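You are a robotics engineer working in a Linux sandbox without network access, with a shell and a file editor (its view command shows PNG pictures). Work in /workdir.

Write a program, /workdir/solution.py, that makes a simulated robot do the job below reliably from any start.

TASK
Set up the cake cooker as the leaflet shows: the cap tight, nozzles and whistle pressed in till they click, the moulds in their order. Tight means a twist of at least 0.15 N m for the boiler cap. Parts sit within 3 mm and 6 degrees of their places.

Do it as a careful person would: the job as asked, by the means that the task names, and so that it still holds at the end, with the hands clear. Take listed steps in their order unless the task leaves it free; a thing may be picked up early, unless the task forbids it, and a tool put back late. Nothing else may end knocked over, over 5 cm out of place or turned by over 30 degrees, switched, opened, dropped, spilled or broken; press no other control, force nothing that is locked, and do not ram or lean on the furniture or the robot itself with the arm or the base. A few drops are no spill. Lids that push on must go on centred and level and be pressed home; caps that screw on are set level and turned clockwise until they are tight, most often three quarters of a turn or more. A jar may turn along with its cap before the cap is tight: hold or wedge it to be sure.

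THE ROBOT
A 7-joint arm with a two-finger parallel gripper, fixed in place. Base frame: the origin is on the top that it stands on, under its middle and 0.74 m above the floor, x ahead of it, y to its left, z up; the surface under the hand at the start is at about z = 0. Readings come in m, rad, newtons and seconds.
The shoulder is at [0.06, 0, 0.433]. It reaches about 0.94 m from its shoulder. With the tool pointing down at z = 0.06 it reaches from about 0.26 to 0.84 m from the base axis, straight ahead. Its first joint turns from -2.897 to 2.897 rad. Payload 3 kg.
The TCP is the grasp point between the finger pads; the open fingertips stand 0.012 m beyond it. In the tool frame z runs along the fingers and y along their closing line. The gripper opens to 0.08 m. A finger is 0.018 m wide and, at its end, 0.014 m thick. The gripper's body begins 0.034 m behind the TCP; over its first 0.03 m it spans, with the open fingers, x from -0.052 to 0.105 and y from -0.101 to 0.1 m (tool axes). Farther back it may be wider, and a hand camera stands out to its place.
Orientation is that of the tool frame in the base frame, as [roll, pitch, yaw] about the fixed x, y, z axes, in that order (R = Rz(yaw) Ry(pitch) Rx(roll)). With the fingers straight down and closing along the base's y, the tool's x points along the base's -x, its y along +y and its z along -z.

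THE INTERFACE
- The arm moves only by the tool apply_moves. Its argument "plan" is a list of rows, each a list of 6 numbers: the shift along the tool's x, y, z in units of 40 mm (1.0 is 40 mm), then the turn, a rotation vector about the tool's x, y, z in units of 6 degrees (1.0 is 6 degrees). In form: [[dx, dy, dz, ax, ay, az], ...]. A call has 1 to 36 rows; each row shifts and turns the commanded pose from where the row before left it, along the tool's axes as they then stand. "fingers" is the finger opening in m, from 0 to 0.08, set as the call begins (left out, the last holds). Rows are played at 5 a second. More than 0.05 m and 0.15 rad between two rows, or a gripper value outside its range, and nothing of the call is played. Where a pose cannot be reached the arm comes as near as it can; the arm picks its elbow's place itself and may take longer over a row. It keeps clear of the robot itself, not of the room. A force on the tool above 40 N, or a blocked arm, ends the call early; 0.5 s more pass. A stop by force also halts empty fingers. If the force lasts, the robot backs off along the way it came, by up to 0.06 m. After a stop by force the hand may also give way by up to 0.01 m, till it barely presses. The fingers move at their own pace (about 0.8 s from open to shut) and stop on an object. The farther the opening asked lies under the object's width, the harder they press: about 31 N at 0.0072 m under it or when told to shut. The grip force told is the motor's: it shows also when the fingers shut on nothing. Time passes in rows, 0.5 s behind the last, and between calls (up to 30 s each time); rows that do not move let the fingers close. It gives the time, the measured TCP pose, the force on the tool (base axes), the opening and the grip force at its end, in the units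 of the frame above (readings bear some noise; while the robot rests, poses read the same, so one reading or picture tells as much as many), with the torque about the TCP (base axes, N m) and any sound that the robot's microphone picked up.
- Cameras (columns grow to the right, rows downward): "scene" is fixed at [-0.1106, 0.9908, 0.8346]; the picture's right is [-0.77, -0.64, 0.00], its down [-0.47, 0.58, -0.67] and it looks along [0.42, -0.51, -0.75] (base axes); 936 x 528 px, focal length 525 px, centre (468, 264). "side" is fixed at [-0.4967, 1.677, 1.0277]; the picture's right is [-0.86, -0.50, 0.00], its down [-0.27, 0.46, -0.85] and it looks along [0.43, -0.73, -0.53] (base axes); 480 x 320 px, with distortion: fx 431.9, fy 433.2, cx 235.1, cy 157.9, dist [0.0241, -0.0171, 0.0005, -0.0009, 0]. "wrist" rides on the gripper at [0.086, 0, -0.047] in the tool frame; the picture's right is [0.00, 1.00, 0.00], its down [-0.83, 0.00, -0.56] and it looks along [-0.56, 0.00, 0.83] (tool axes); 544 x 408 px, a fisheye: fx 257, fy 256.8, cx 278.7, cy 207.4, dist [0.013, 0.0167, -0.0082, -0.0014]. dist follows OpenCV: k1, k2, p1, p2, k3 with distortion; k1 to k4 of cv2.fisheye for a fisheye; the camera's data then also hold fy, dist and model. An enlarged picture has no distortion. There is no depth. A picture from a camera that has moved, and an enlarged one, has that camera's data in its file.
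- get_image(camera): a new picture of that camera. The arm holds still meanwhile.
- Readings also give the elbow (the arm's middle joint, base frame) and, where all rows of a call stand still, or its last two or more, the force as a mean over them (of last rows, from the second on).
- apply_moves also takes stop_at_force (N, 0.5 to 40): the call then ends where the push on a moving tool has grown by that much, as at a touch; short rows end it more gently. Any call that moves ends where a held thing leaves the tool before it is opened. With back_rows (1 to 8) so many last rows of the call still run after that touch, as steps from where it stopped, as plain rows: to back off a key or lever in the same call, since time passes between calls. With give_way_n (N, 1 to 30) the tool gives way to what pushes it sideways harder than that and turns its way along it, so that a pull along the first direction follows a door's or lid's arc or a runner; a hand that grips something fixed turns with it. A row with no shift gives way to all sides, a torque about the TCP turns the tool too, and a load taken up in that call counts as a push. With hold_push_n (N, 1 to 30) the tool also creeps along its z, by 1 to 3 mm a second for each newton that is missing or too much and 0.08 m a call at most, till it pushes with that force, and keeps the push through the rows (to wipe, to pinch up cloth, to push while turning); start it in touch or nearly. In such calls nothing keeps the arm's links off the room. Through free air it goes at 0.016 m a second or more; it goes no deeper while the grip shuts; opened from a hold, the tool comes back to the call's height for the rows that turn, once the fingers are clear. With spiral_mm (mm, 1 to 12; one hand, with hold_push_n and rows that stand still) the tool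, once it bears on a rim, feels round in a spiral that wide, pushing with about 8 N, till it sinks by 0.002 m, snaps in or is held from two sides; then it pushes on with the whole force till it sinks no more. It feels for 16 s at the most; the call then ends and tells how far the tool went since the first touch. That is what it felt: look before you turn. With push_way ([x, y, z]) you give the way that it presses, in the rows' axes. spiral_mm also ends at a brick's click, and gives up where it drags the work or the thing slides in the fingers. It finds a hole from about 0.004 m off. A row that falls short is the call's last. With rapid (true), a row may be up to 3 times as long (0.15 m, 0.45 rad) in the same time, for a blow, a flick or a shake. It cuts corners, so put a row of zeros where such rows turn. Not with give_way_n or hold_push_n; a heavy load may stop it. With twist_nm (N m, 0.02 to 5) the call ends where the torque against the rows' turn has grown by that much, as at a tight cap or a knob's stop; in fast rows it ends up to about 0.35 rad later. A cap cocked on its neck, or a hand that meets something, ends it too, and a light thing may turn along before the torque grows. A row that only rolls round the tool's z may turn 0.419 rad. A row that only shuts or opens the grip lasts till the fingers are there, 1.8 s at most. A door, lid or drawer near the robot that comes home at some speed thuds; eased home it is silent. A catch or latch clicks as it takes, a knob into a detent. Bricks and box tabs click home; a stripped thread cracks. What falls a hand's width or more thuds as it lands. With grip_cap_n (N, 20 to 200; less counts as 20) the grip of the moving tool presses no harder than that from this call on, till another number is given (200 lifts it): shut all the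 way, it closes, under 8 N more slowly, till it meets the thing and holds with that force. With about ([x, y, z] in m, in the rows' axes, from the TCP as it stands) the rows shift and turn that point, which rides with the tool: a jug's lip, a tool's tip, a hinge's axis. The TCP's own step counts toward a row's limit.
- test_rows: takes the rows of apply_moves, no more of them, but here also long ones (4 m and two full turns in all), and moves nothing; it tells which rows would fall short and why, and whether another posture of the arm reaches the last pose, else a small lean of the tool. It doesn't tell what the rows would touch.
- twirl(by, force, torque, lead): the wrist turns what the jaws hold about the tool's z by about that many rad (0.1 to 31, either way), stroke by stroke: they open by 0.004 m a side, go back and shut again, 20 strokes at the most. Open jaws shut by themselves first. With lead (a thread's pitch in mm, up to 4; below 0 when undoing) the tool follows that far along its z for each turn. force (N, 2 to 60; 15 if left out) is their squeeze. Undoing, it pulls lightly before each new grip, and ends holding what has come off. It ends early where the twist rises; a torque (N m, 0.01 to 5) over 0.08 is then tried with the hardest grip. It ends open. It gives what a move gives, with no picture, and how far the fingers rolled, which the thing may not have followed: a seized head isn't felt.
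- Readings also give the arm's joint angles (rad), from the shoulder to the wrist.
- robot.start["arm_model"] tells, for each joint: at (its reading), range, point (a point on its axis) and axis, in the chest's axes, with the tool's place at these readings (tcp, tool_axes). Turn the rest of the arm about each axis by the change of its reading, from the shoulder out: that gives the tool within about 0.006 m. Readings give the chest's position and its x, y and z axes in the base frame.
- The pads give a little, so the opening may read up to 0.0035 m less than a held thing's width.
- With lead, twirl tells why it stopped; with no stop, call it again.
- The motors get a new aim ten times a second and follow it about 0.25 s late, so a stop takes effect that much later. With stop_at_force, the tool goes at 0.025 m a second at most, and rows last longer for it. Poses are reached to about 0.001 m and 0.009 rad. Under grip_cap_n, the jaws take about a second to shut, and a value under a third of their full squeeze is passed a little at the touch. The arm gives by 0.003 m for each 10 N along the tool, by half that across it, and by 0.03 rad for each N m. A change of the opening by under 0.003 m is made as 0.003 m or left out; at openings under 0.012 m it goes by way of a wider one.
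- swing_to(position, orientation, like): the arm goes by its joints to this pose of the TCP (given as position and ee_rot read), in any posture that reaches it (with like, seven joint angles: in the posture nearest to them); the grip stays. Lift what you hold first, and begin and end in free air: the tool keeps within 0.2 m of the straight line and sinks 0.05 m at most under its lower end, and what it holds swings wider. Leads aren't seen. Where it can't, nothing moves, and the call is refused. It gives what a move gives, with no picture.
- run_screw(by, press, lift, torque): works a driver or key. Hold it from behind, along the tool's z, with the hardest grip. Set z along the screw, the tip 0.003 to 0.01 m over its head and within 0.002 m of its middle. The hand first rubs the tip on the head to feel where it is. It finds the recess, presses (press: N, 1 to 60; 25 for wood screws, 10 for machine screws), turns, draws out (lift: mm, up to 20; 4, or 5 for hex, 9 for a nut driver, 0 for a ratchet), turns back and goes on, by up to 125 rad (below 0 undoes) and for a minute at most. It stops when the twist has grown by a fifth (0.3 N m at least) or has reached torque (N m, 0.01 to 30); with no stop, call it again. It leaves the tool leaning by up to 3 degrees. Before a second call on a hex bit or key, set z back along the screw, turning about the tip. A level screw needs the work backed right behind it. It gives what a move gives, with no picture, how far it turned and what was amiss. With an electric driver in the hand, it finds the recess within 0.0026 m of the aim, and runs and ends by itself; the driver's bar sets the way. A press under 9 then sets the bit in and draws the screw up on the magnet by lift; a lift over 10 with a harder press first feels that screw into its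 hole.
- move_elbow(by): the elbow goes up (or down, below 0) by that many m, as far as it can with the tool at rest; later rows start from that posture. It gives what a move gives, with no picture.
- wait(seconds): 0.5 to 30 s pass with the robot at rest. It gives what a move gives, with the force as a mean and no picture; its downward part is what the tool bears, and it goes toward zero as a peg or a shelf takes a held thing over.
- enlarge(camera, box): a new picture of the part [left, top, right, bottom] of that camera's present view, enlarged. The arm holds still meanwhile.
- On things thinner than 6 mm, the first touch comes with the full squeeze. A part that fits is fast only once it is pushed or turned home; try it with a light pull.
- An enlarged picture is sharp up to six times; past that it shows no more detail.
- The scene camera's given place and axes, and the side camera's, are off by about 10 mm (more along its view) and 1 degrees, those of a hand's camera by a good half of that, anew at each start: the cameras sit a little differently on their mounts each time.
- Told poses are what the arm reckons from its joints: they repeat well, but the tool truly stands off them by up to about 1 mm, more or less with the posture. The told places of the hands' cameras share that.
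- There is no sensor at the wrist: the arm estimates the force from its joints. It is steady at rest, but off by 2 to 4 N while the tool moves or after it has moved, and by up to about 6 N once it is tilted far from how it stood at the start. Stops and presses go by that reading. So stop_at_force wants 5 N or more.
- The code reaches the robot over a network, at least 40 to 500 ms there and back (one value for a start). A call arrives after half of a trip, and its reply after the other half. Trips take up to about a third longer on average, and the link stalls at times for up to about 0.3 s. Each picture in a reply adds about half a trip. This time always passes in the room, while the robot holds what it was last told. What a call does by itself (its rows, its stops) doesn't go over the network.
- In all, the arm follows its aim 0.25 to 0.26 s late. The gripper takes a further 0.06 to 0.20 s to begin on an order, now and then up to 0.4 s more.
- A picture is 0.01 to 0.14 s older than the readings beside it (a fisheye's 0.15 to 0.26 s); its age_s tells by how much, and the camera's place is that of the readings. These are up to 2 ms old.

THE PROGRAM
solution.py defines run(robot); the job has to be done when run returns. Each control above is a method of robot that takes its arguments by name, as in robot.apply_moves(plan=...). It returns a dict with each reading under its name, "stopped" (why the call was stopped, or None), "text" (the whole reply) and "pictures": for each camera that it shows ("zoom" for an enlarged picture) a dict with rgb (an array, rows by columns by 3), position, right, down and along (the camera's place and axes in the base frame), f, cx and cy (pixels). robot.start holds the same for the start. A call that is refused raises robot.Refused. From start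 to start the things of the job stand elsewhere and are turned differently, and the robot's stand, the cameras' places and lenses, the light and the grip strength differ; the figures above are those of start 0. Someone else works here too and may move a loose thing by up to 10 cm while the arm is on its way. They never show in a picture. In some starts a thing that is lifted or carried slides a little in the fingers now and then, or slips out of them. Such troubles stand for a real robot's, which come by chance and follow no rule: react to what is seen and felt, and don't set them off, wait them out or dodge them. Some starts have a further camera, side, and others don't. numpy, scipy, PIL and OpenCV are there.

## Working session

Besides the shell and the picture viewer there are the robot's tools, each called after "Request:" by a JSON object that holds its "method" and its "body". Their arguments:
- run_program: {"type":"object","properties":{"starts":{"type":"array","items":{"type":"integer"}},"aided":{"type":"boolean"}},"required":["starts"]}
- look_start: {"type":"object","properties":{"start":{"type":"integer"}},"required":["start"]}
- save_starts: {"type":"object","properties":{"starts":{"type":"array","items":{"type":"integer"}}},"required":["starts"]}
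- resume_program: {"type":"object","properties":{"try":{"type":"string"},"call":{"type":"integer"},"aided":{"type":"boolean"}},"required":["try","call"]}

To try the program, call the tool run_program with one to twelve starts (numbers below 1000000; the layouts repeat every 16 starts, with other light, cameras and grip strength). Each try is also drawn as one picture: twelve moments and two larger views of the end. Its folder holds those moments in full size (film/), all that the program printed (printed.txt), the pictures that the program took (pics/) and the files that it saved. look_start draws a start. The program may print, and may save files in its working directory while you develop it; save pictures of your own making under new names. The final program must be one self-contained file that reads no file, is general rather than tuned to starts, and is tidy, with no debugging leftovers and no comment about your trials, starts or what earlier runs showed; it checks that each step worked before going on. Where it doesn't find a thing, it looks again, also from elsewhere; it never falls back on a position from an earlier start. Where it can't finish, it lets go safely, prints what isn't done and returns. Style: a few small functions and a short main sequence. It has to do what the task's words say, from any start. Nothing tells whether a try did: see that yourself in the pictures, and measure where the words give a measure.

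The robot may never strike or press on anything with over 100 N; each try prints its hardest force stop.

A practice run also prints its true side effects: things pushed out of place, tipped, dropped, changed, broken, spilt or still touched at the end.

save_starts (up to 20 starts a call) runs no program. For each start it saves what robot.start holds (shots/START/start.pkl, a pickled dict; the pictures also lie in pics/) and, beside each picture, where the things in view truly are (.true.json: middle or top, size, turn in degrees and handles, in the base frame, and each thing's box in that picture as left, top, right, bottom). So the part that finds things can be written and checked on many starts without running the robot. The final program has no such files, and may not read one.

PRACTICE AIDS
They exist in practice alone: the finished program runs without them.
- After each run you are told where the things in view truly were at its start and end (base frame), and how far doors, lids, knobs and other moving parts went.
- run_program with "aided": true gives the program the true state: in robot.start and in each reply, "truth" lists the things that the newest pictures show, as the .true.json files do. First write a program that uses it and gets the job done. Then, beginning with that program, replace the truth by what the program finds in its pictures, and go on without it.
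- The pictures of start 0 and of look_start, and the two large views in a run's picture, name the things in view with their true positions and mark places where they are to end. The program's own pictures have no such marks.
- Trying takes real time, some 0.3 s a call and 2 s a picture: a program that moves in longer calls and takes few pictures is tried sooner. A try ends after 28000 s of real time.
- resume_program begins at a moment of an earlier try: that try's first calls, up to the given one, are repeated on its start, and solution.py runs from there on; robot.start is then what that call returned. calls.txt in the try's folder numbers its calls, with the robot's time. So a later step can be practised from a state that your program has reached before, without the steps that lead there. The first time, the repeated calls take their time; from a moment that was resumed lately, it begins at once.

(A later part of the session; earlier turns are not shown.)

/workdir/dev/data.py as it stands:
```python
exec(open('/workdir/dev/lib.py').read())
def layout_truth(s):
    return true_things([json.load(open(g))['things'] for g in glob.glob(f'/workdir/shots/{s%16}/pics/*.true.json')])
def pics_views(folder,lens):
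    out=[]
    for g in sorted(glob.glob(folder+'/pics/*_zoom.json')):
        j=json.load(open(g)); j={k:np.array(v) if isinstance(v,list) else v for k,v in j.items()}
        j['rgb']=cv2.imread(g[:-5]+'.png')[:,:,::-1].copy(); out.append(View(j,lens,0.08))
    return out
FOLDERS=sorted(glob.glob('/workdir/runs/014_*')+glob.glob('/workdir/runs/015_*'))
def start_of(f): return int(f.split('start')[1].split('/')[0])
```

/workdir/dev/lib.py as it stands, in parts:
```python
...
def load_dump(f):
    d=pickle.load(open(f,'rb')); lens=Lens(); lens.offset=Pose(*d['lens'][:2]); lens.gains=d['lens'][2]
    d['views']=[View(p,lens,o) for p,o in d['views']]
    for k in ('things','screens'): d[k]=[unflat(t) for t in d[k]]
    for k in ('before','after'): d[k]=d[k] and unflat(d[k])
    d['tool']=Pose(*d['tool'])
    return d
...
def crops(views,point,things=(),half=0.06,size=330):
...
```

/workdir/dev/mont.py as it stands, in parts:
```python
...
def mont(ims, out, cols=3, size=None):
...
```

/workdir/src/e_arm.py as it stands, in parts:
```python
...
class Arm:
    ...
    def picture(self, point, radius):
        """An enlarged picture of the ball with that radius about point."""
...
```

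```bash
cd /workdir && awk '/DROPPED [a-z]* mould/{n=1} n' runs/025_start195/log.txt | grep -v -E "dump|^      \. |verify|boiler" | cut -c1-150 | head -60;  grep -n -B16 -m1 "TROUBLE stopped in row 2: the force" runs/025_start195/log.txt | cut -c1-200
```

```text
   TROUBLE DROPPED pink mould [0.238 0.311 0.247] t 721.5
   look about [0.238 0.311 0.247]
   found pink mould [0.4513 0.1986 0.02  ] 90 0.74 False
   found pusher [0.3135 0.3264 0.1258] 0 0.51 False
   LACKING ['pusher']
   look about [0.314 0.326 0.126]
   found pusher [0.3136 0.3262 0.1268] 0 0.5 True
   STEP pusher t 766.2 cpu 68
   plan pusher False 0.05 [0.91 0.41 0.16 0.17 0.04 1.36] [0.89 0.41 0.16 0.17 0.04 1.36] 0.036 top_holds
   examine pusher [0.6  0.17 0.42] tilt 0.0 0.0 belief 0.32
   TROUBLE the pusher isn't where it was [0.314 0.326 0.229] t 775.5
   look about [0.314 0.326 0.127]
   found pusher [0.3134 0.326  0.1267] 0 0.48 True
   STEP pusher t 795.8 cpu 74
   plan pusher False 0.06 [0.91 0.41 0.16 0.17 0.04 1.37] [0.89 0.41 0.16 0.16 0.07 1.18] 0.036 top_holds
   examine pusher [0.11 0.12 0.61] tilt 0.0 0.0 belief 0.3
   TROUBLE the pusher isn't where it was [0.314 0.325 0.229] t 812.6
   look about [0.313 0.326 0.127]
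   found pusher [0.3135 0.3261 0.1266] 0 0.5 True
   STEP pusher t 833.2 cpu 80
   plan pusher False 0.06 [0.91 0.41 0.16 0.17 0.04 1.37] [0.89 0.41 0.16 0.16 0.07 1.18] 0.036 top_holds
   examine pusher [-0.13  0.26  1.12] tilt 0.0 0.0 belief 0.29
   TROUBLE the pusher isn't where it was [0.313 0.326 0.228] t 849.7
   look about [0.313 0.326 0.127]
   found pusher [0.3134 0.326  0.1266] 0 0.47 True
   STEP pusher t 870.0 cpu 85
   plan pusher False 0.05 [0.91 0.41 0.16 0.17 0.04 1.36] [0.89 0.41 0.16 0.17 0.04 1.36] 0.036 top_holds
   examine pusher [0.35 0.57 0.74] tilt 0.0 0.0 belief 0.3
   TROUBLE the pusher isn't where it was [0.314 0.326 0.228] t 886.3
   look about [0.313 0.326 0.127]
   found pusher [0.3133 0.3261 0.1269] 0 0.48 True
   STEP pusher t 907.7 cpu 91
   plan pusher False 0.06 [0.91 0.41 0.16 0.17 0.03 1.37] [0.89 0.41 0.16 0.16 0.07 1.18] 0.036 top_holds
   examine pusher [ 0.46  0.13 -0.22] tilt 0.0 0.0 belief 0.36
   examine pusher [ 1.15 -4.97  0.8 ] tilt 0.2 9.3 belief 0.81
   examine pusher [ 0.17 -0.59  0.11] tilt 0.2 0.2 belief 0.79
   lowered True [-0.2 -0.1 -0.1]
   examine pusher [-0.33  0.38 -0.31] tilt 0.0 0.2 belief 0.8
   STEP pink mould t 955.2 cpu 94
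   untwist [ 1.9 -0.8 -1.   2.6 -0.4  1.   1.5] [0.313 0.31  0.399]
   plan yellow mould False 0.62 [0.73 0.47 0.06 0.05 0.34 0.16] [ 0.93  0.29  0.16 -0.12  0.33 -0.35] 0.05 top_holds
   examine yellow mould [1.04 1.54 0.52] tilt 0.0 0.0 belief 0.9
   examine yellow mould [-0.39  0.44  0.19] tilt 0.3 0.1 belief 0.87
   examine yellow mould [ 0.15 -0.35  0.06] tilt 0.1 0.1 belief 0.89
   lowered True [ 0.  -0.9  0.2]
   examine yellow mould [-0.17 -0.52  0.56] tilt 0.0 0.1 belief 0.88
   STEP pink mould t 1019.5 cpu 107
   TROUBLE no grip on the pink mould fits [0.237 0.236 0.221] t 1019.5
   look about [0.451 0.199 0.02 ]
   found pink mould [0.4524 0.1988 0.0204] 90 0.81 True
   STEP pink mould t 1051.6 cpu 120
   plan pink mould True 12.35 [ 0.47  0.44  0.03  0.   -0.    0.49] [1.1  0.59 0.04 0.06 0.17 0.31] 0.078 rough_holds
   examine pink mould [-0.43 -0.18  0.16] tilt 89.9 90.2 belief 0.88
   TROUBLE stopped in row 4: the held thing left the tool; the commanded pose is now the measured one [0.33  0.525 0.078] t 1094.2
   TROUBLE stopped in row 2: the force on the tool passed its limit at 40 N (the readings are from after the stop); the commanded pose is now the meas
   TROUBLE stopped in row 2: the force on the tool passed its limit at 40 N (the readings are from after the stop); the commanded pose is now the meas
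   TROUBLE stopped in row 2: the force on the tool passed its limit at 40 N (the readings are from after the stop); the commanded pose is now the meas
   TROUBLE stopped in row 2: the force on the tool passed its limit at 40 N (the readings are from after the stop); the commanded pose is now the meas
   TROUBLE stopped in row 2: the force on the tool passed its limit at 40 N (the readings are from after the stop); the commanded pose is now the meas
   TROUBLE stopped in row 2: the force on the tool passed its limit at 40 N (the readings are from after the stop); the commanded pose is now the meas
643-      . t=1075.1 n=2  p=[0.4519, 0.199, 0.0531] F=[-0.1, -0.2, 1.3] T=[-0.09, -0.07, -0.11] w=0.08 q=[0.7, 0.6, -0.1, 2.4, 0.7, 0.1, -0.0] 
644-      . t=1076.6 n=3  p=[0.4519, 0.199, 0.0524] F=[0.0, 2.8, 1.2] T=[-0.43, -0.19, 0.03] w=0.08 q=[0.7, 0.7, -0.1, 2.4, 0.7, 0.1, -0.0] 
645-      . t=1078.5 n=5 {'stop_at_force': 8} p=[0.4521, 0.1982, 0.0276] F=[-0.4, 0.8, 2.4] T=[-0.22, -0.2, -0.19] w=0.08 q=[0.7, 0.7, -0.1, 2.4, 0.7, 0.1, -0.1] 
646-      . t=1079.9 n=3  p=[0.452, 0.1978, 0.0272] F=[0.1, 2.1, 1.5] T=[-0.26, -0.08, -0.02] w=0.08 q=[0.7, 0.7, -0.1, 2.4, 0.7, 0.1, -0.1] 
647-      . t=1081.4 n=3  p=[0.4523, 0.1993, 0.0272] F=[-0.1, 1.3, 1.3] T=[-0.08, -0.15, -0.09] w=0.08 q=[0.7, 0.7, -0.1, 2.4, 0.7, 0.1, -0.1] 
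648-      . t=1082.8 n=3  p=[0.4516, 0.1988, 0.0283] F=[-1.6, -0.1, 1.6] T=[-0.13, -0.21, -0.07] w=0.08 q=[0.7, 0.7, -0.1, 2.4, 0.7, 0.1, -0.1] 
649-      . t=1084.7 n=3 {'fingers': 0.0} p=[0.4516, 0.1988, 0.0284] F=[-1.6, 0.4, 1.3] T=[-0.12, -0.26, -0.09] w=0.067 q=[0.7, 0.7, -0.1, 2.4, 0.7, 0.1, -0.1] 
650-      . t=1086.5 n=4  p=[0.4514, 0.1992, 0.0578] F=[-0.1, 1.0, 1.0] T=[-0.3, -0.14, -0.19] w=0.067 q=[0.7, 0.6, -0.1, 2.4, 0.7, 0.1, -0.0] 
651-      . t=1087.9 n=2  p=[0.4523, 0.1991, 0.0751] F=[-1.5, -0.5, -0.6] T=[0.01, -0.23, -0.19] w=0.067 q=[0.8, 0.6, -0.2, 2.5, 0.7, 0.1, -0.0] 
652-      . t=1092.0 n=16  p=[0.3282, 0.524, 0.1409] F=[-0.2, 1.4, -0.6] T=[-0.16, -0.14, -0.02] w=0.067 q=[1.3, 0.7, -0.2, 1.9, 0.3, 0.8, 0.1] 
653-      . t=1094.2 n=4  p=[0.3298, 0.525, 0.0783] F=[-2.7, -2.5, 9.9] T=[-0.21, -0.29, -0.22] w=0.0065 q=[1.2, 0.8, -0.2, 1.8, 0.3, 0.7, 0.1] {'stopped': 'stopped in row 4: the held thing left the t
654-   TROUBLE stopped in row 4: the held thing left the tool; the commanded pose is now the measured one [0.33  0.525 0.078] t 1094.2
655-      . t=1095.5 n=2  p=[0.33, 0.5252, 0.0783] F=[-2.4, -2.1, 9.6] T=[-0.17, -0.32, -0.21] w=0.0065 q=[1.2, 0.8, -0.2, 1.8, 0.3, 0.7, 0.1] 
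656-      . t=1097.3 n=4  p=[0.3297, 0.5236, 0.1371] F=[-1.9, 0.2, 0.6] T=[0.01, -0.38, -0.1] w=0.0062 q=[1.2, 0.7, -0.2, 1.9, 0.2, 0.8, 0.1] 
657-      . t=1101.4 n=16  p=[0.4517, 0.1986, 0.0745] F=[-0.7, 1.7, 0.4] T=[-0.24, -0.04, -0.23] w=0.0062 q=[0.8, 0.6, -0.2, 2.5, 0.7, 0.1, -0.0] 
658-      . t=1102.7 n=2  p=[0.4516, 0.1986, 0.0681] F=[-0.8, 2.4, 0.9] T=[-0.21, -0.15, -0.09] w=0.0062 q=[0.8, 0.6, -0.2, 2.4, 0.7, 0.1, -0.0] {'stopped': 'stopped in row 2: the force on the tool pa
659:   TROUBLE stopped in row 2: the force on the tool passed its limit at 40 N (the readings are from after the stop); the commanded pose is now the measured one [0.452 0.199 0.068] t 1102.7
```

```bash
cd /workdir && awk '/DROPPED pink mould/{n=1} n' runs/025_start208/log.txt | grep -v -E "^      \. |verify|boiler" | cut -c1-150 | head -16; for s in 197 200 206; do awk '/DROPPED lid/{n=1} n' runs/025_start$s/log.txt | grep -E "stock|found|look about" | cut -c1-150 | head -7; done
```

```text
   TROUBLE DROPPED pink mould [0.164 0.39  0.246] t 832.0
   look about [0.164 0.39  0.246]
   dump 55 stock
   found pink mould [0.3174 0.3176 0.0331] 0 0.62 False
   STEP pink mould t 852.1 cpu 80
   plan pink mould False 0.21 [0.89 0.41 0.06 0.11 0.13 0.69] [1.31 0.4  0.16 0.06 0.16 0.38] 0.05 top_holds
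   dump 56 examine
   examine pink mould [-0.1  -0.42  1.24] tilt 0.0 0.0 belief 0.44
   dump 57 examine
   examine pink mould [-0.88  0.14  0.35] tilt 0.3 1.5 belief 0.28
   TROUBLE can't see how the pink mould sits in the fingers [0.163 0.389 0.216] t 886.5
   look about [0.163 0.389 0.216]
   dump 58 stock
   found pink mould [0.317  0.3183 0.0332] 0 0.59 False
   STEP pink mould t 919.3 cpu 85
   plan pink mould False 0.28 [0.89 0.41 0.06 0.13 0.11 0.86] [1.31 0.4  0.16 0.06 0.16 0.38] 0.05 top_holds
   look about [0.236 0.379 0.251]
   dump 64 stock
   dump 65 stock
   look about [0.274 0.306 0.042]
   dump 66 stock
   look about [0.287 0.596 0.004]
   dump 67 stock
   look about [0.342 0.31  0.251]
   dump 71 stock
   dump 72 stock
   look about [0.275 0.264 0.042]
   dump 73 stock
   look about [0.296 0.537 0.004]
   dump 74 stock
   look about [0.286 0.226 0.231]
   dump 79 stock
   dump 80 stock
   look about [0.32  0.208 0.042]
   dump 81 stock
   found lid [0.5014 0.0325 0.0162] 132 0.34 False
   look about [0.501 0.033 0.016]
```

```bash
cd /workdir && cat > dev/v13.py <<'EOF'
exec(open('/workdir/dev/data.py').read())
ims=[]
for name,pl in (('025_start208/d055',(0.317,0.318,0.035)),('025_start208/d056',(0.317,0.318,0.035)),('025_start197/d064',(0.285,0.333,0.101)),('025_start200/d071',(0.354,0.257,0.101)),('025_start206/d079',(0.351,0.172,0.101))):
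    d=load_dump(glob.glob('/workdir/runs/'+name+'*')[0])
    print(name,[(t['name'],t['centre'],t['tilt']) for v in d['views'][:1] for t in v.picture['truth'] if np.linalg.norm(np.array(t['centre'])-pl)<0.02])
    ims+=crops(d['views'],np.array(pl),[],0.07,300)[:3]
mont(ims,'/workdir/dev/m.png',5)
EOF
OMP_NUM_THREADS=1 python3 dev/v13.py
```

```text
025_start208/d055 [('pink bamboo mould', [0.317, 0.317, 0.034], 180)]
025_start208/d056 [('pink bamboo mould', [0.317, 0.317, 0.034], 180)]
025_start197/d064 [('mould lid', [0.285, 0.333, 0.101], 127)]
025_start200/d071 [('mould lid', [0.354, 0.257, 0.101], 127)]
025_start206/d079 [('mould lid', [0.351, 0.172, 0.101], 127)]
```

View /workdir/dev/m.png

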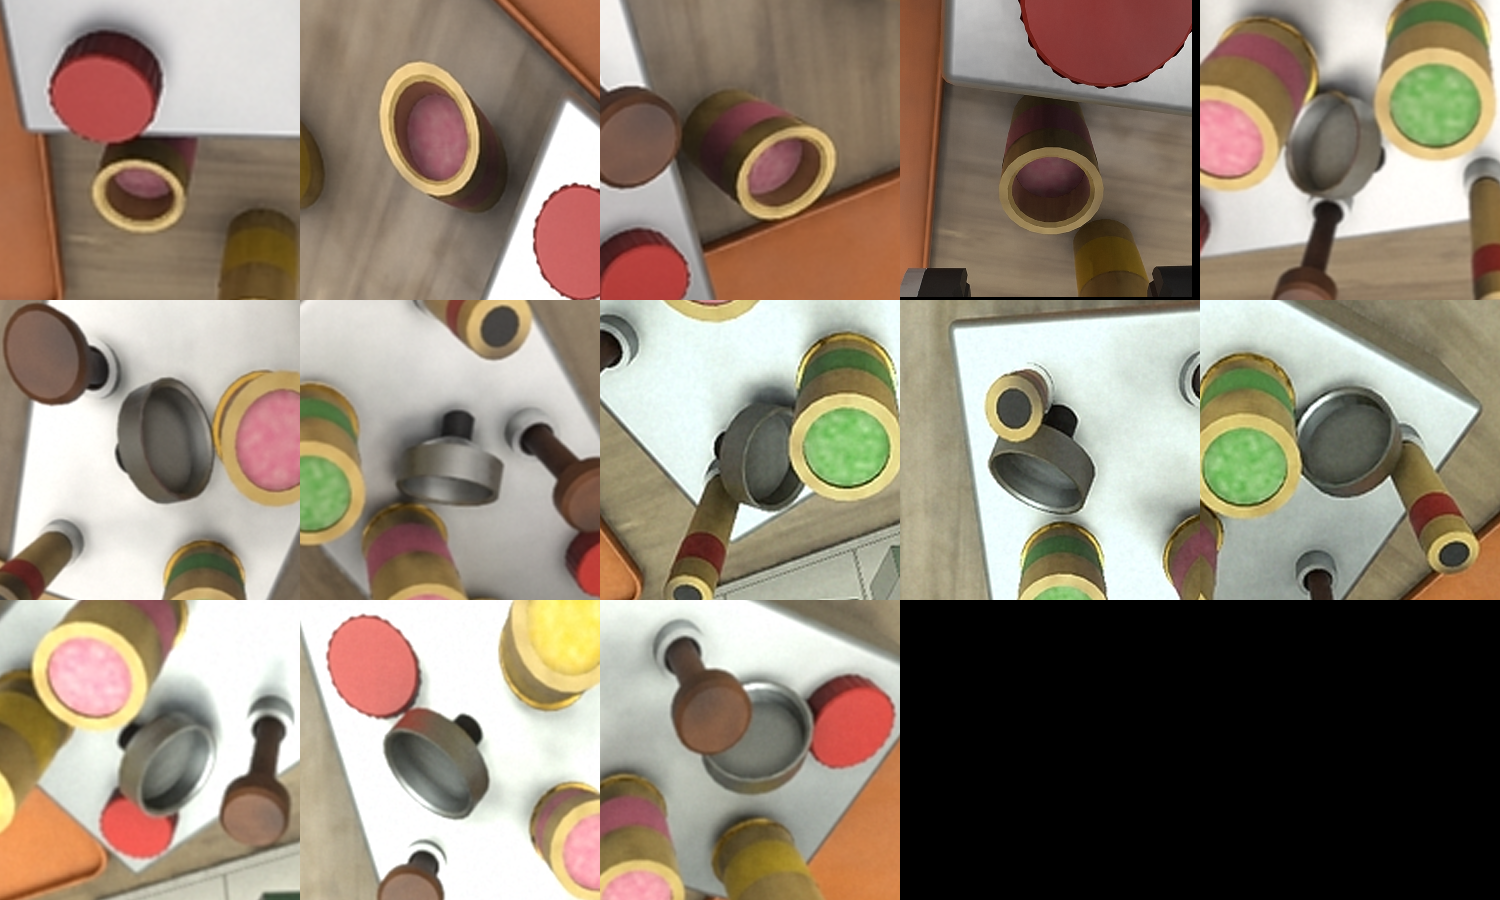

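```bash
cd /workdir; ls; wc -l src/*.py; cat dev/build.sh; cat dev/log.py
```

```text
dev
pics
probes
runs
shots
solution.py
src
start0
  251 src/a_geometry.py
  147 src/b_shapes.py
  268 src/c_vision.py
  143 src/d_search.py
  395 src/e_arm.py
  234 src/f_table.py
  284 src/g_task.py
 1722 total
cd /workdir; cat src/*.py dev/log.py $1 > solution.py; python3 -m pyflakes solution.py 2>/dev/null; python3 -c "import solution"


import pickle, time
_LOG = None
def say(*a):
    global _LOG
    _LOG = _LOG or open('log.txt', 'w')
    print(*a, file=_LOG, flush=True)
def log(*a):
    if a[0] == 'play':
        r = a[3]
        extra = {k: str(v)[:70] for k, v in r.items() if k not in ('t', 'position', 'ee_rot', 'wrist_force', 'torque', 'gripper_width', 'grip_force', 'text', 'pictures', 'truth', 'joint angles', 'elbow', 'chest position', 'chest axes', 'stops so far', 'mean force') and v and not k.startswith(('joints allow', 'stopped in'))}
        say(f"      . t={r['t']} n={a[1]} {a[2] or ''} p={r['position']} F={r['wrist_force']} T={r['torque']} w={r['gripper_width']} q={np.round(r['joint angles'], 1).tolist()}", extra or '')
    else:
        say('  ', *a)
        if a[0] == 'TROUBLE': print(*a)


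def flat(t):
    extra = [(m.kind, m.pose.p, m.pose.R) for m in t.shape.members[7:]] if t.kind == 'boiler' else None
    return (t.kind, t.pose.p, t.pose.R, extra)
def save(tag, table, views, before=None, after=None, screens=()):
    save.n = getattr(save, 'n', 0) + 1
    d = dict(tag=tag, lens=(table.lens.offset.p, table.lens.offset.R, table.lens.gains), views=[(v.picture, v.opening) for v in views],
             things=[flat(t) for t in table.things()], before=before and flat(before), after=after and flat(after), screens=[flat(t) for t in screens], tool=(table.arm.pose.p, table.arm.pose.R), truth=getattr(table.arm, 'truth', None))
    say('   dump', save.n, tag)
    pickle.dump(d, open(f'd{save.n:03d}_{tag}.pkl', 'wb'))


def _picture(self, point, radius, old=Arm.picture):
    class Spy:
        start = self.robot.start
        def enlarge(_, **k):
            r = robot.enlarge(**k)
            r['pictures']['zoom']['truth'] = r.get('truth')
            return r
    robot, self.robot = self.robot, Spy()
    try:
        return old(self, point, radius)
    finally:
        self.robot = robot
Arm.picture = _picture
```

```bash
cd /workdir; cat src/a_geometry.py src/b_shapes.py
```

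```text
"""Sets up the cake cooker as its leaflet shows.

Every part is a solid of revolution. The hand camera finds the parts by fitting their outlines
to its pictures; a small model of hand, arm and table picks grips that touch nothing else.
Lengths are in metres, but the tables of sizes are in millimetres.
"""
import collections
import contextlib
import functools
import itertools

import cv2
import numpy as np
from scipy.spatial.transform import Rotation

MM = 0.001
UP = np.array([0.0, 0.0, 1.0])


class Trouble(Exception):
    """A step did not work out; place is where to look for the reason, if that is not under the hand."""

    def __init__(self, message, place=None):
        super().__init__(message)
        self.place = place


class Lost(Trouble):
    """A part is nowhere to be seen."""


# ---------------------------------------------------------------- geometry

def unit(v):
    return v / np.maximum(np.linalg.norm(v, axis=-1, keepdims=True), 1e-12)


def turn(vector):
    return Rotation.from_rotvec(vector).as_matrix()


def heading(yaw):
    return np.stack([np.cos(yaw), np.sin(yaw), np.zeros_like(yaw)], -1)


def angle_between(a, b):
    return np.degrees(np.arccos(np.clip(np.sum(a * b, -1), -1, 1)))


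def frame_about(axis, toward):
    """Axes (as columns) with z along axis and x as near to toward as can be."""
    y = unit(np.cross(axis, toward + np.array([1e-7, 2e-7, 3e-7])))
    return np.stack([np.cross(y, axis), y, axis + 0 * y], -1)


class Pose:
    """A place and a set of axes (the columns of R)."""

    def __init__(self, p, R):
        self.p, self.R = np.array(p, float), np.array(R, float)

    def __matmul__(self, other):
        return Pose(self.out(other.p), self.R @ other.R)

    def inverse(self):
        return Pose(-self.p @ self.R, self.R.T)

    def out(self, points):
        return points @ self.R.T + self.p

    def into(self, points):
        return (points - self.p) @ self.R

    def shifted(self, by):
        return Pose(self.p + by, self.R)

    @property
    def axis(self):
        return self.R[:, 2]


class Box:
    """A block between two corners (mm)."""

    def __init__(self, low, high):
        self.low, self.high = np.minimum(low, high) * MM, np.maximum(low, high) * MM
        self.middle = (self.low + self.high) / 2
        self.reach = np.linalg.norm(self.high - self.middle)

    def distance(self, points):
        d = np.abs(points - self.middle) - (self.high - self.middle)
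        return np.linalg.norm(np.maximum(d, 0), axis=-1) + np.minimum(d.max(-1), 0)

    def hides(self, points, eye):
        ray = eye - points + 1e-9
        a, b = (self.low - points) / ray, (self.high - points) / ray
        enter, leave = np.minimum(a, b).max(-1), np.maximum(a, b).min(-1)
        return (leave > np.maximum(enter, MM / np.linalg.norm(ray, axis=-1))) & (enter < 1)

    def skin(self, step):
        """Points spread over the faces."""
        ticks = [np.linspace(a, b, int((b - a) / step) + 2) for a, b in zip(self.low, self.high)]
        faces = [[t[[0, -1]] if i == across else t for i, t in enumerate(ticks)] for across in range(3)]
        return np.vstack([np.stack(np.meshgrid(*face), -1).reshape(-1, 3) for face in faces])

    def outline(self, eye):
        """Points on the rim of the top face, and the rim's direction there."""
        (x0, y0, _), (x1, y1, z) = self.low, self.high
        corners = np.array([[x0, y0, z], [x1, y0, z], [x1, y1, z], [x0, y1, z]])
        sides = np.roll(corners, -1, 0) - corners
        share = np.linspace(0.06, 0.94, 20)[:, None, None]
        return (corners + share * sides).reshape(-1, 3), np.tile(unit(sides), (20, 1))


class Lathe:
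    """A solid of revolution about z, from its (radius, height) profile in mm.

    rings are the circles that show as edges; paint tells the colour of some circles on its skin.
    """
    CELL = 0.25 * MM
    BORDER = 0.06

    def __init__(self, profile, rings, paint=()):
        self.profile, self.rings = np.array(profile) * MM, np.array(rings) * MM
        self.paint = [(r * MM, h * MM, colour) for r, h, colour in paint]
        self.radius, self.height = self.profile.max(0)
        self.middle = UP * self.height / 2
        self.reach = np.hypot(self.radius, self.height / 2)
        size = (np.array([self.height + 2 * self.BORDER, self.radius + self.BORDER]) / self.CELL)
        solid = np.zeros(size.astype(int), np.uint8)
        corners = np.round((self.profile + [0, self.BORDER]) / self.CELL).astype(np.int32)
        cv2.fillPoly(solid, [corners], 1)
        outside, inside = (cv2.distanceTransform(m, cv2.DIST_L2, 0) for m in (1 - solid, solid))
        self.field = (outside - np.maximum(inside - 1, 0)) * self.CELL

    def distance(self, points):
        row = ((points[..., 2] + self.BORDER) / self.CELL + 0.5).astype(int)
        column = (np.hypot(points[..., 0], points[..., 1]) / self.CELL + 0.5).astype(int)
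        return self.field[row.clip(0, self.field.shape[0] - 1), column.clip(0, self.field.shape[1] - 1)]

    def hides(self, points, eye):
        ray = unit(eye - points)
        nearest = np.sum((self.middle - points) * ray, -1, keepdims=True)
        steps = np.maximum(nearest + np.arange(-self.reach, self.reach, MM), 0)
        return (self.distance(points[:, None] + ray[:, None] * steps[..., None]) < -0.2 * MM).any(1)

    def skin(self, step):
        stretches = [np.linspace(a, b, int(np.linalg.norm(b - a) / step) + 2)
                     for a, b in zip(self.profile, self.profile[1:])]
        return np.vstack([circle(r, h, step)[0] for r, h in np.vstack(stretches)])

    def outline(self, eye):
        """The points on edges and flanks that show from eye, and the edges' directions there."""
        lines = [circle(r, h, 3 * MM) for r, h in self.rings]
        lines += [line for a, b in zip(self.profile, self.profile[1:]) for line in flanks(a, b, eye)]
        points, ways = (np.vstack(column) for column in zip(*lines))
        shown = ~self.hides(points, eye)
        return points[shown], ways[shown]

    def patches(self, eye):
        """The painted points that show from eye, and their colours."""
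        circles = [circle(r, h, 8 * MM)[0] for r, h, _ in self.paint]
        colours = np.repeat([colour for _, _, colour in self.paint], [len(c) for c in circles])
        points = np.vstack(circles)
        facing = self.distance(points + 2 * MM * unit(eye - points)) - self.distance(points) > 0.7 * MM
        shown = facing & ~self.hides(points, eye)
        return points[shown], colours[shown]


def circle(radius, height, step):
    around = np.linspace(0, 2 * np.pi, max(8, int(2 * np.pi * radius / step)), endpoint=False)
    return radius * heading(around) + height * UP, heading(around + np.pi / 2)


def flanks(start, end, eye):
    """The two lines along which a rising stretch of a profile turns away from eye."""
    (r0, h0), (dr, dh) = start, end - start
    if dh < 4 * MM:
        return []
    cosine = (r0 + dr / dh * (eye[2] - h0)) / max(np.hypot(eye[0], eye[1]), 1e-6)
    if abs(cosine) > 0.95:
        return []
    share = np.linspace(0.1, 0.9, max(2, int(dh * np.sqrt(1 - eye[2] ** 2 / (eye @ eye)) / (3 * MM))))[:, None]
    lines = []
    for side in (-1, 1):
        out = heading(np.arctan2(eye[1], eye[0]) + side * np.arccos(cosine))
        way = dr * out + dh * UP
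        lines.append((r0 * out + h0 * UP + share * way, np.tile(unit(way), (len(share), 1))))
    return lines


class Thing:
    """A shape at a pose."""

    def __init__(self, kind, shape, pose):
        self.kind, self.shape, self.pose = kind, shape, pose

    def at(self, pose):
        return Thing(self.kind, self.shape, pose)

    @property
    def middle(self):
        return self.pose.out(self.shape.middle)

    @property
    def tilt(self):
        return angle_between(self.pose.axis, UP)

    def distance(self, points):
        return self.shape.distance(self.pose.into(points))

    def skin(self, step):
        return self.pose.out(self.shape.skin(step))

    def hides(self, points, eye):
        ray = unit(eye - points)
        near = np.linalg.norm(np.cross(self.middle - points, ray), axis=-1) < self.shape.reach
        if near.any():
            near[near] = self.shape.hides(self.pose.into(points[near]), self.pose.into(eye))
        return near

    def outline(self, eye):
        points, ways = self.shape.outline(self.pose.into(eye))
        return self.pose.out(points), ways @ self.pose.R.T


class Group:
    """Things that make one rigid shape; paint is a list of (points in mm, colour)."""

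    def __init__(self, members, paint=()):
        self.members, self.paint = list(members), paint
        self.middle = self.members[0].middle
        self.reach = max(np.linalg.norm(m.middle - self.middle) + m.shape.reach for m in self.members)

    def distance(self, points):
        return np.min([m.distance(points) for m in self.members], 0)

    def skin(self, step):
        return np.vstack([m.skin(step) for m in self.members])

    def hides(self, points, eye):
        return np.any([m.hides(points, eye) for m in self.members], 0)

    def outline(self, eye):
        points, ways = (np.vstack(column) for column in zip(*(m.outline(eye) for m in self.members)))
        shown = ~self.hides(points + MM * unit(eye - points), eye)
        return points[shown], ways[shown]

    def patches(self, eye):
        return (np.vstack([points for points, _ in self.paint]) * MM,
                np.repeat([colour for _, colour in self.paint], [len(points) for points, _ in self.paint]))


# ---------------------------------------------------------------- what the things look like

RED, GREEN, PINK, YELLOW, BRASS, GLARE, WOOD, BROWN, DARK, GREY, ORANGE, PINE = (1 << bit for bit in range(12))
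TINTED = RED | GREEN | PINK | YELLOW | BRASS | WOOD | BROWN | ORANGE | PINE


def mould(colour, band):
    return Lathe([(0, 18), (15, 18), (15, 0), (20, 0), (20, 68), (15, 68), (15, 66), (0, 66)],
                 [(19.9, 0), (20.2, 16), (20.2, 42), (19.9, 68), (15, 68)],
                 [(4, 66, colour), (10, 66, colour), (20.3, 22, band), (20.3, 36, band), (20, 55, WOOD)])


def socket(outer, inner, chamfer, height, floor):
    mouth = [(inner + chamfer, height), (inner, height - chamfer)][:2 if chamfer else 1]
    return Lathe([(0, 0), (outer, 0), (outer, height), *mouth, (inner, floor), (0, floor)],
                 [(outer, 0), (outer, height), *mouth])


SHAPES = {
    "cap": Lathe([(0, 15), (15.5, 15), (15.5, 0), (18.8, 0), (18.8, 17), (17.6, 18), (0, 18)],
                 [(15.5, 0), (18.8, 0), (18.8, 17), (17.6, 18)],
                 [(6, 18, RED), (13, 18, RED), (18.8, 9, RED | BROWN), (8, 15, RED | BROWN)]),
    "pusher": Lathe([(0, 0), (4.5, 0), (5.5, 1), (5.5, 70), (11, 70), (13, 72), (13, 82), (11, 84), (0, 84)],
                    [(5.5, 0.5), (12.9, 72), (12.9, 82), (11, 84)],
                    [(5.5, h, BROWN) for h in (10, 25, 40, 55)] + [(13, 77, BROWN), (6, 84, BROWN)]),
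    "whistle": Lathe([(0, 0), (5, 0), (6, 1), (6, 18), (9, 18), (9, 100), (0, 100)],
                     [(9, 18), (9.3, 70), (9.3, 88), (9, 100), (5.5, 100.3)],
                     [(9.3, 76, RED), (9.3, 79, RED), (9.3, 82, RED), (9, 45, WOOD), (2, 100.3, DARK | GREY)]),
    "nozzle": Lathe([(0, 0), (5, 0), (6, 1), (6, 12), (21.7, 12), (21.7, 15), (14.1, 15), (14.1, 28),
                     (12.1, 30), (0, 30)],
                    [(6, 1), (21.7, 12), (21.7, 15), (14.1, 15), (14.1, 28), (12.1, 30), (3, 30.3)],
                    [(r, h, BRASS | GLARE) for r, h in ((18, 15), (14.1, 22), (8, 30), (14, 12))]),
    "lid": Lathe([(0, 13), (22, 13), (22, 0), (23.8, 0), (23.8, 14), (7.5, 24), (7.5, 35.5), (6, 37), (0, 37)],
                 [(23.8, 0), (23.8, 14), (7.5, 24), (7.5, 35.5)],
                 [(19, 17, GREY), (12, 21.3, GREY), (7.5, 30, DARK), (3, 37, DARK | GREY), (10, 13, GREY | DARK)]),
    "green mould": mould(GREEN, GREEN),
    "pink mould": mould(PINK, PINK),
    "yellow mould": mould(YELLOW, YELLOW | BRASS),
}

# For each part: its telling colours, where on its axis they show (standing, toppled),
# and the tilts (degrees) at which the part can come to rest, the likelier ones first.
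MARKS = {
    "cap": ([RED], 16, 9, [(0, 180), (20, 90, 160)]),
    "whistle": ([RED], 79, 79, [(0,), (90,)]),
    "pusher": ([BROWN], 80, 77, [(0,), (84, 180)]),
    "nozzle": ([BRASS, BRASS | GLARE], 20, 16, [(0, 35), (20, 50, 120, 180)]),
    "green mould": ([GREEN], 66, 29, [(0,), (90, 180)]),
    "pink mould": ([PINK], 66, 29, [(0,), (90, 180)]),
    "yellow mould": ([YELLOW], 66, 29, [(0,), (90, 180)]),
    "lid": ([GREY | DARK], 20, 16, [(0,), (15, 90, 128)]),
}

MOULDS = ["green mould", "pink mould", "yellow mould"]

# For holding a part by its top: its width between the fingers, and how far down its axis the fingertips may go.
TOPS = {"cap": (36.8, 3), "whistle": (18, 72), "pusher": (26, 66), "nozzle": (28.2, 16.5), "lid": (15, 25.5),
        **dict.fromkeys(MOULDS, (40, 44))}
CAP_WIDTH = TOPS["cap"][0] * MM

# For turning a part over: its width, between which heights it has that, and the tilts to set it down at, best first.
WAISTS = {"cap": (36.8, (0, 17), (0, 25, 90, 100)), "whistle": (18, (18, 100), (90,)), "pusher": (11, (1, 70), (84,)),
          "nozzle": (43.4, (12, 15), (35, 55, 120)), "lid": (47.6, (0, 14), (0, 20, 40, 128)),
          **dict.fromkeys(MOULDS, (40, (0, 68), (0, 90)))}


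def member(shape, x=0, y=0, z=0, R=np.eye(3)):
    return Thing("member", shape, Pose(np.array([x, y, z]) * MM, R))


def spread(xs, ys, z):
    return np.array([(x, y, z) for x in xs for y in ys], float)


def around(x, y, z):
    """Points just outside a rectangle."""
    return np.vstack([spread([-x, x], [-0.6 * y, 0, 0.6 * y], z), spread([-0.6 * x, 0, 0.6 * x], [-y, y], z)])


# The boiler's x runs from left to right as the leaflet shows it, its y to the back.
BOILER_TOP, SOCKET_TOP = 85, 99
NECK, PUSHER_SOCKET, WHISTLE_SOCKET = (80, 44), (-5, 46), (-85, 46)
NOZZLE_SOCKETS = [(-75, -32), (0, -32), (75, -32)]
BOILER = Group([member(Box((-116.7, -71.6, 0), (116.7, 71.6, BOILER_TOP - 1.3))),
                member(socket(13.9, 10.6, 0, 14, 1), *NECK, BOILER_TOP)]
               + [member(socket(11, 6.4, 1.5, 14, 1), *at, BOILER_TOP)
                  for at in [PUSHER_SOCKET, WHISTLE_SOCKET, *NOZZLE_SOCKETS]],
               [(spread([-105, -40, 40, 105], [-60, 5, 62], BOILER_TOP), GREY),
                (around(140, 95, BOILER_TOP), TINTED)])

BOARD = Group([member(Box((-140, -150, 0), (140, 150, 9)))]
              + [member(socket(9.7, 6.5, 1, 16, 0), *at, 9)
                 for at in [(-80, -85), (0, -85), (80, -85), (0, 85), (-80, 85)]],
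              [(spread([-120, -40, 40, 120], [-130, 0, 130], 9), PINE), (around(160, 170, 9), ~PINE)])

TRAY = Group([member(Box((-139, -149, 0), (139, 149, 4)))],
             [(spread([-120, -40, 40, 120], [-130, 0, 130], 4), ORANGE), (around(160, 170, 4), ~ORANGE)])

# The leaflet's face leans back from its foot; on the face, x runs to the right and y upwards.
FACE = Pose([0, 0, 0.0055], turn([np.radians(60), 0, 0]))


def printed(*places):
    return FACE.out(np.array([(x, y, 0) for x, y in places]) * MM) / MM


LEAFLET = Group([Thing("member", Box((-210, 0, -3), (210, 300, 0)), FACE),
                 member(Box((-210, 30, 0), (210, 193, 3))), member(Box((-100, 110, 0), (100, 150, 200)))],
                [(printed(*itertools.product((-190, -100, 0, 100, 190), (12, 120))), GREY),
                 (printed((22, 51), (58, 41), (-178, 187), (-142, 177)), GREEN), (printed((-53, 207), (-21, 258)), RED),
                 (spread([-190, -95, 0, 95, 190], [-20], 0), TINTED), (spread([-235, 235], [10], 0), TINTED)])

FURNISHINGS = {"boiler": BOILER, "leaflet": LEAFLET, "board": BOARD, "tray": TRAY}

ROBOT_STAND = member(Box((-195, -150, 0), (160, 222, 100)))

# The leaflet's steps, by its panels. Each part has its place on the boiler, the height to which its foot is
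# lowered (mm), how far it slides down to there, and how it is fastened.
Step = collections.namedtuple("Step", "panel kind place height depth fastening")
CAP = Step(2, "cap", NECK, 93, 6, "thread")
STEPS = [CAP,
         Step(3, "whistle", WHISTLE_SOCKET, 85, 14, "click"),
         Step(3, "pusher", PUSHER_SOCKET, 85, 14, None),
         *(Step(4, "nozzle", place, 87, 12, "click") for place in NOZZLE_SOCKETS),
         *(Step(5, kind, place, 102, 15, None) for kind, place in zip(MOULDS, NOZZLE_SOCKETS)),
         *(Step(6, "lid", place, 157, 13, None) for place in NOZZLE_SOCKETS)]
THREAD_PITCH, THREAD_LENGTH, TIGHT_TWIST = 3 * MM, 6 * MM, 0.25

# The hand, its camera and its flange, in the tool's frame.
HAND_BODY = Box((-21, -103, -34), (21, 103, -70))
HAND = [HAND_BODY, Box((-30, -103, -70), (30, 103, -125)), Box((-53, -18, -44), (-26, 18, -83)),
        member(Box((-14, -17, -14), (14, 17, 14)), 96, 0, -71, turn([0, -0.6, 0])),
        member(Box((-32, -8, -6), (32, 8, 6)), 58, 0, -86, turn([0, -0.42, 0])),
        Box((-46, -90, -108), (46, 90, -160)), Box((-48, -48, -160), (48, 48, -280))]

# The wrist joint lies behind the tool and to one side; its housing's middle line swings round with the elbow.
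WRIST_BACK, WRIST_JOINT, WRIST_RADIUS = 0.207, np.array([0.088, 0, 0]), 0.058
WRIST_SPINE = np.vstack([turn(np.radians([-15, 15, 45])[:, None] * UP) @ (WRIST_JOINT + [0, y, 0]) for y in (0, 0.075)])


@functools.cache
def finger_boxes(opening_mm):
    half, steps = opening_mm / 2, [(12, -8, 9, 14), (-8, -20, 10, 21), (-20, -34, 10.5, 26)]
    return [Box((-wide, side * half, z0), (wide, side * (half + thick), z1))
            for side in (-1, 1) for z0, z1, wide, thick in steps]
```

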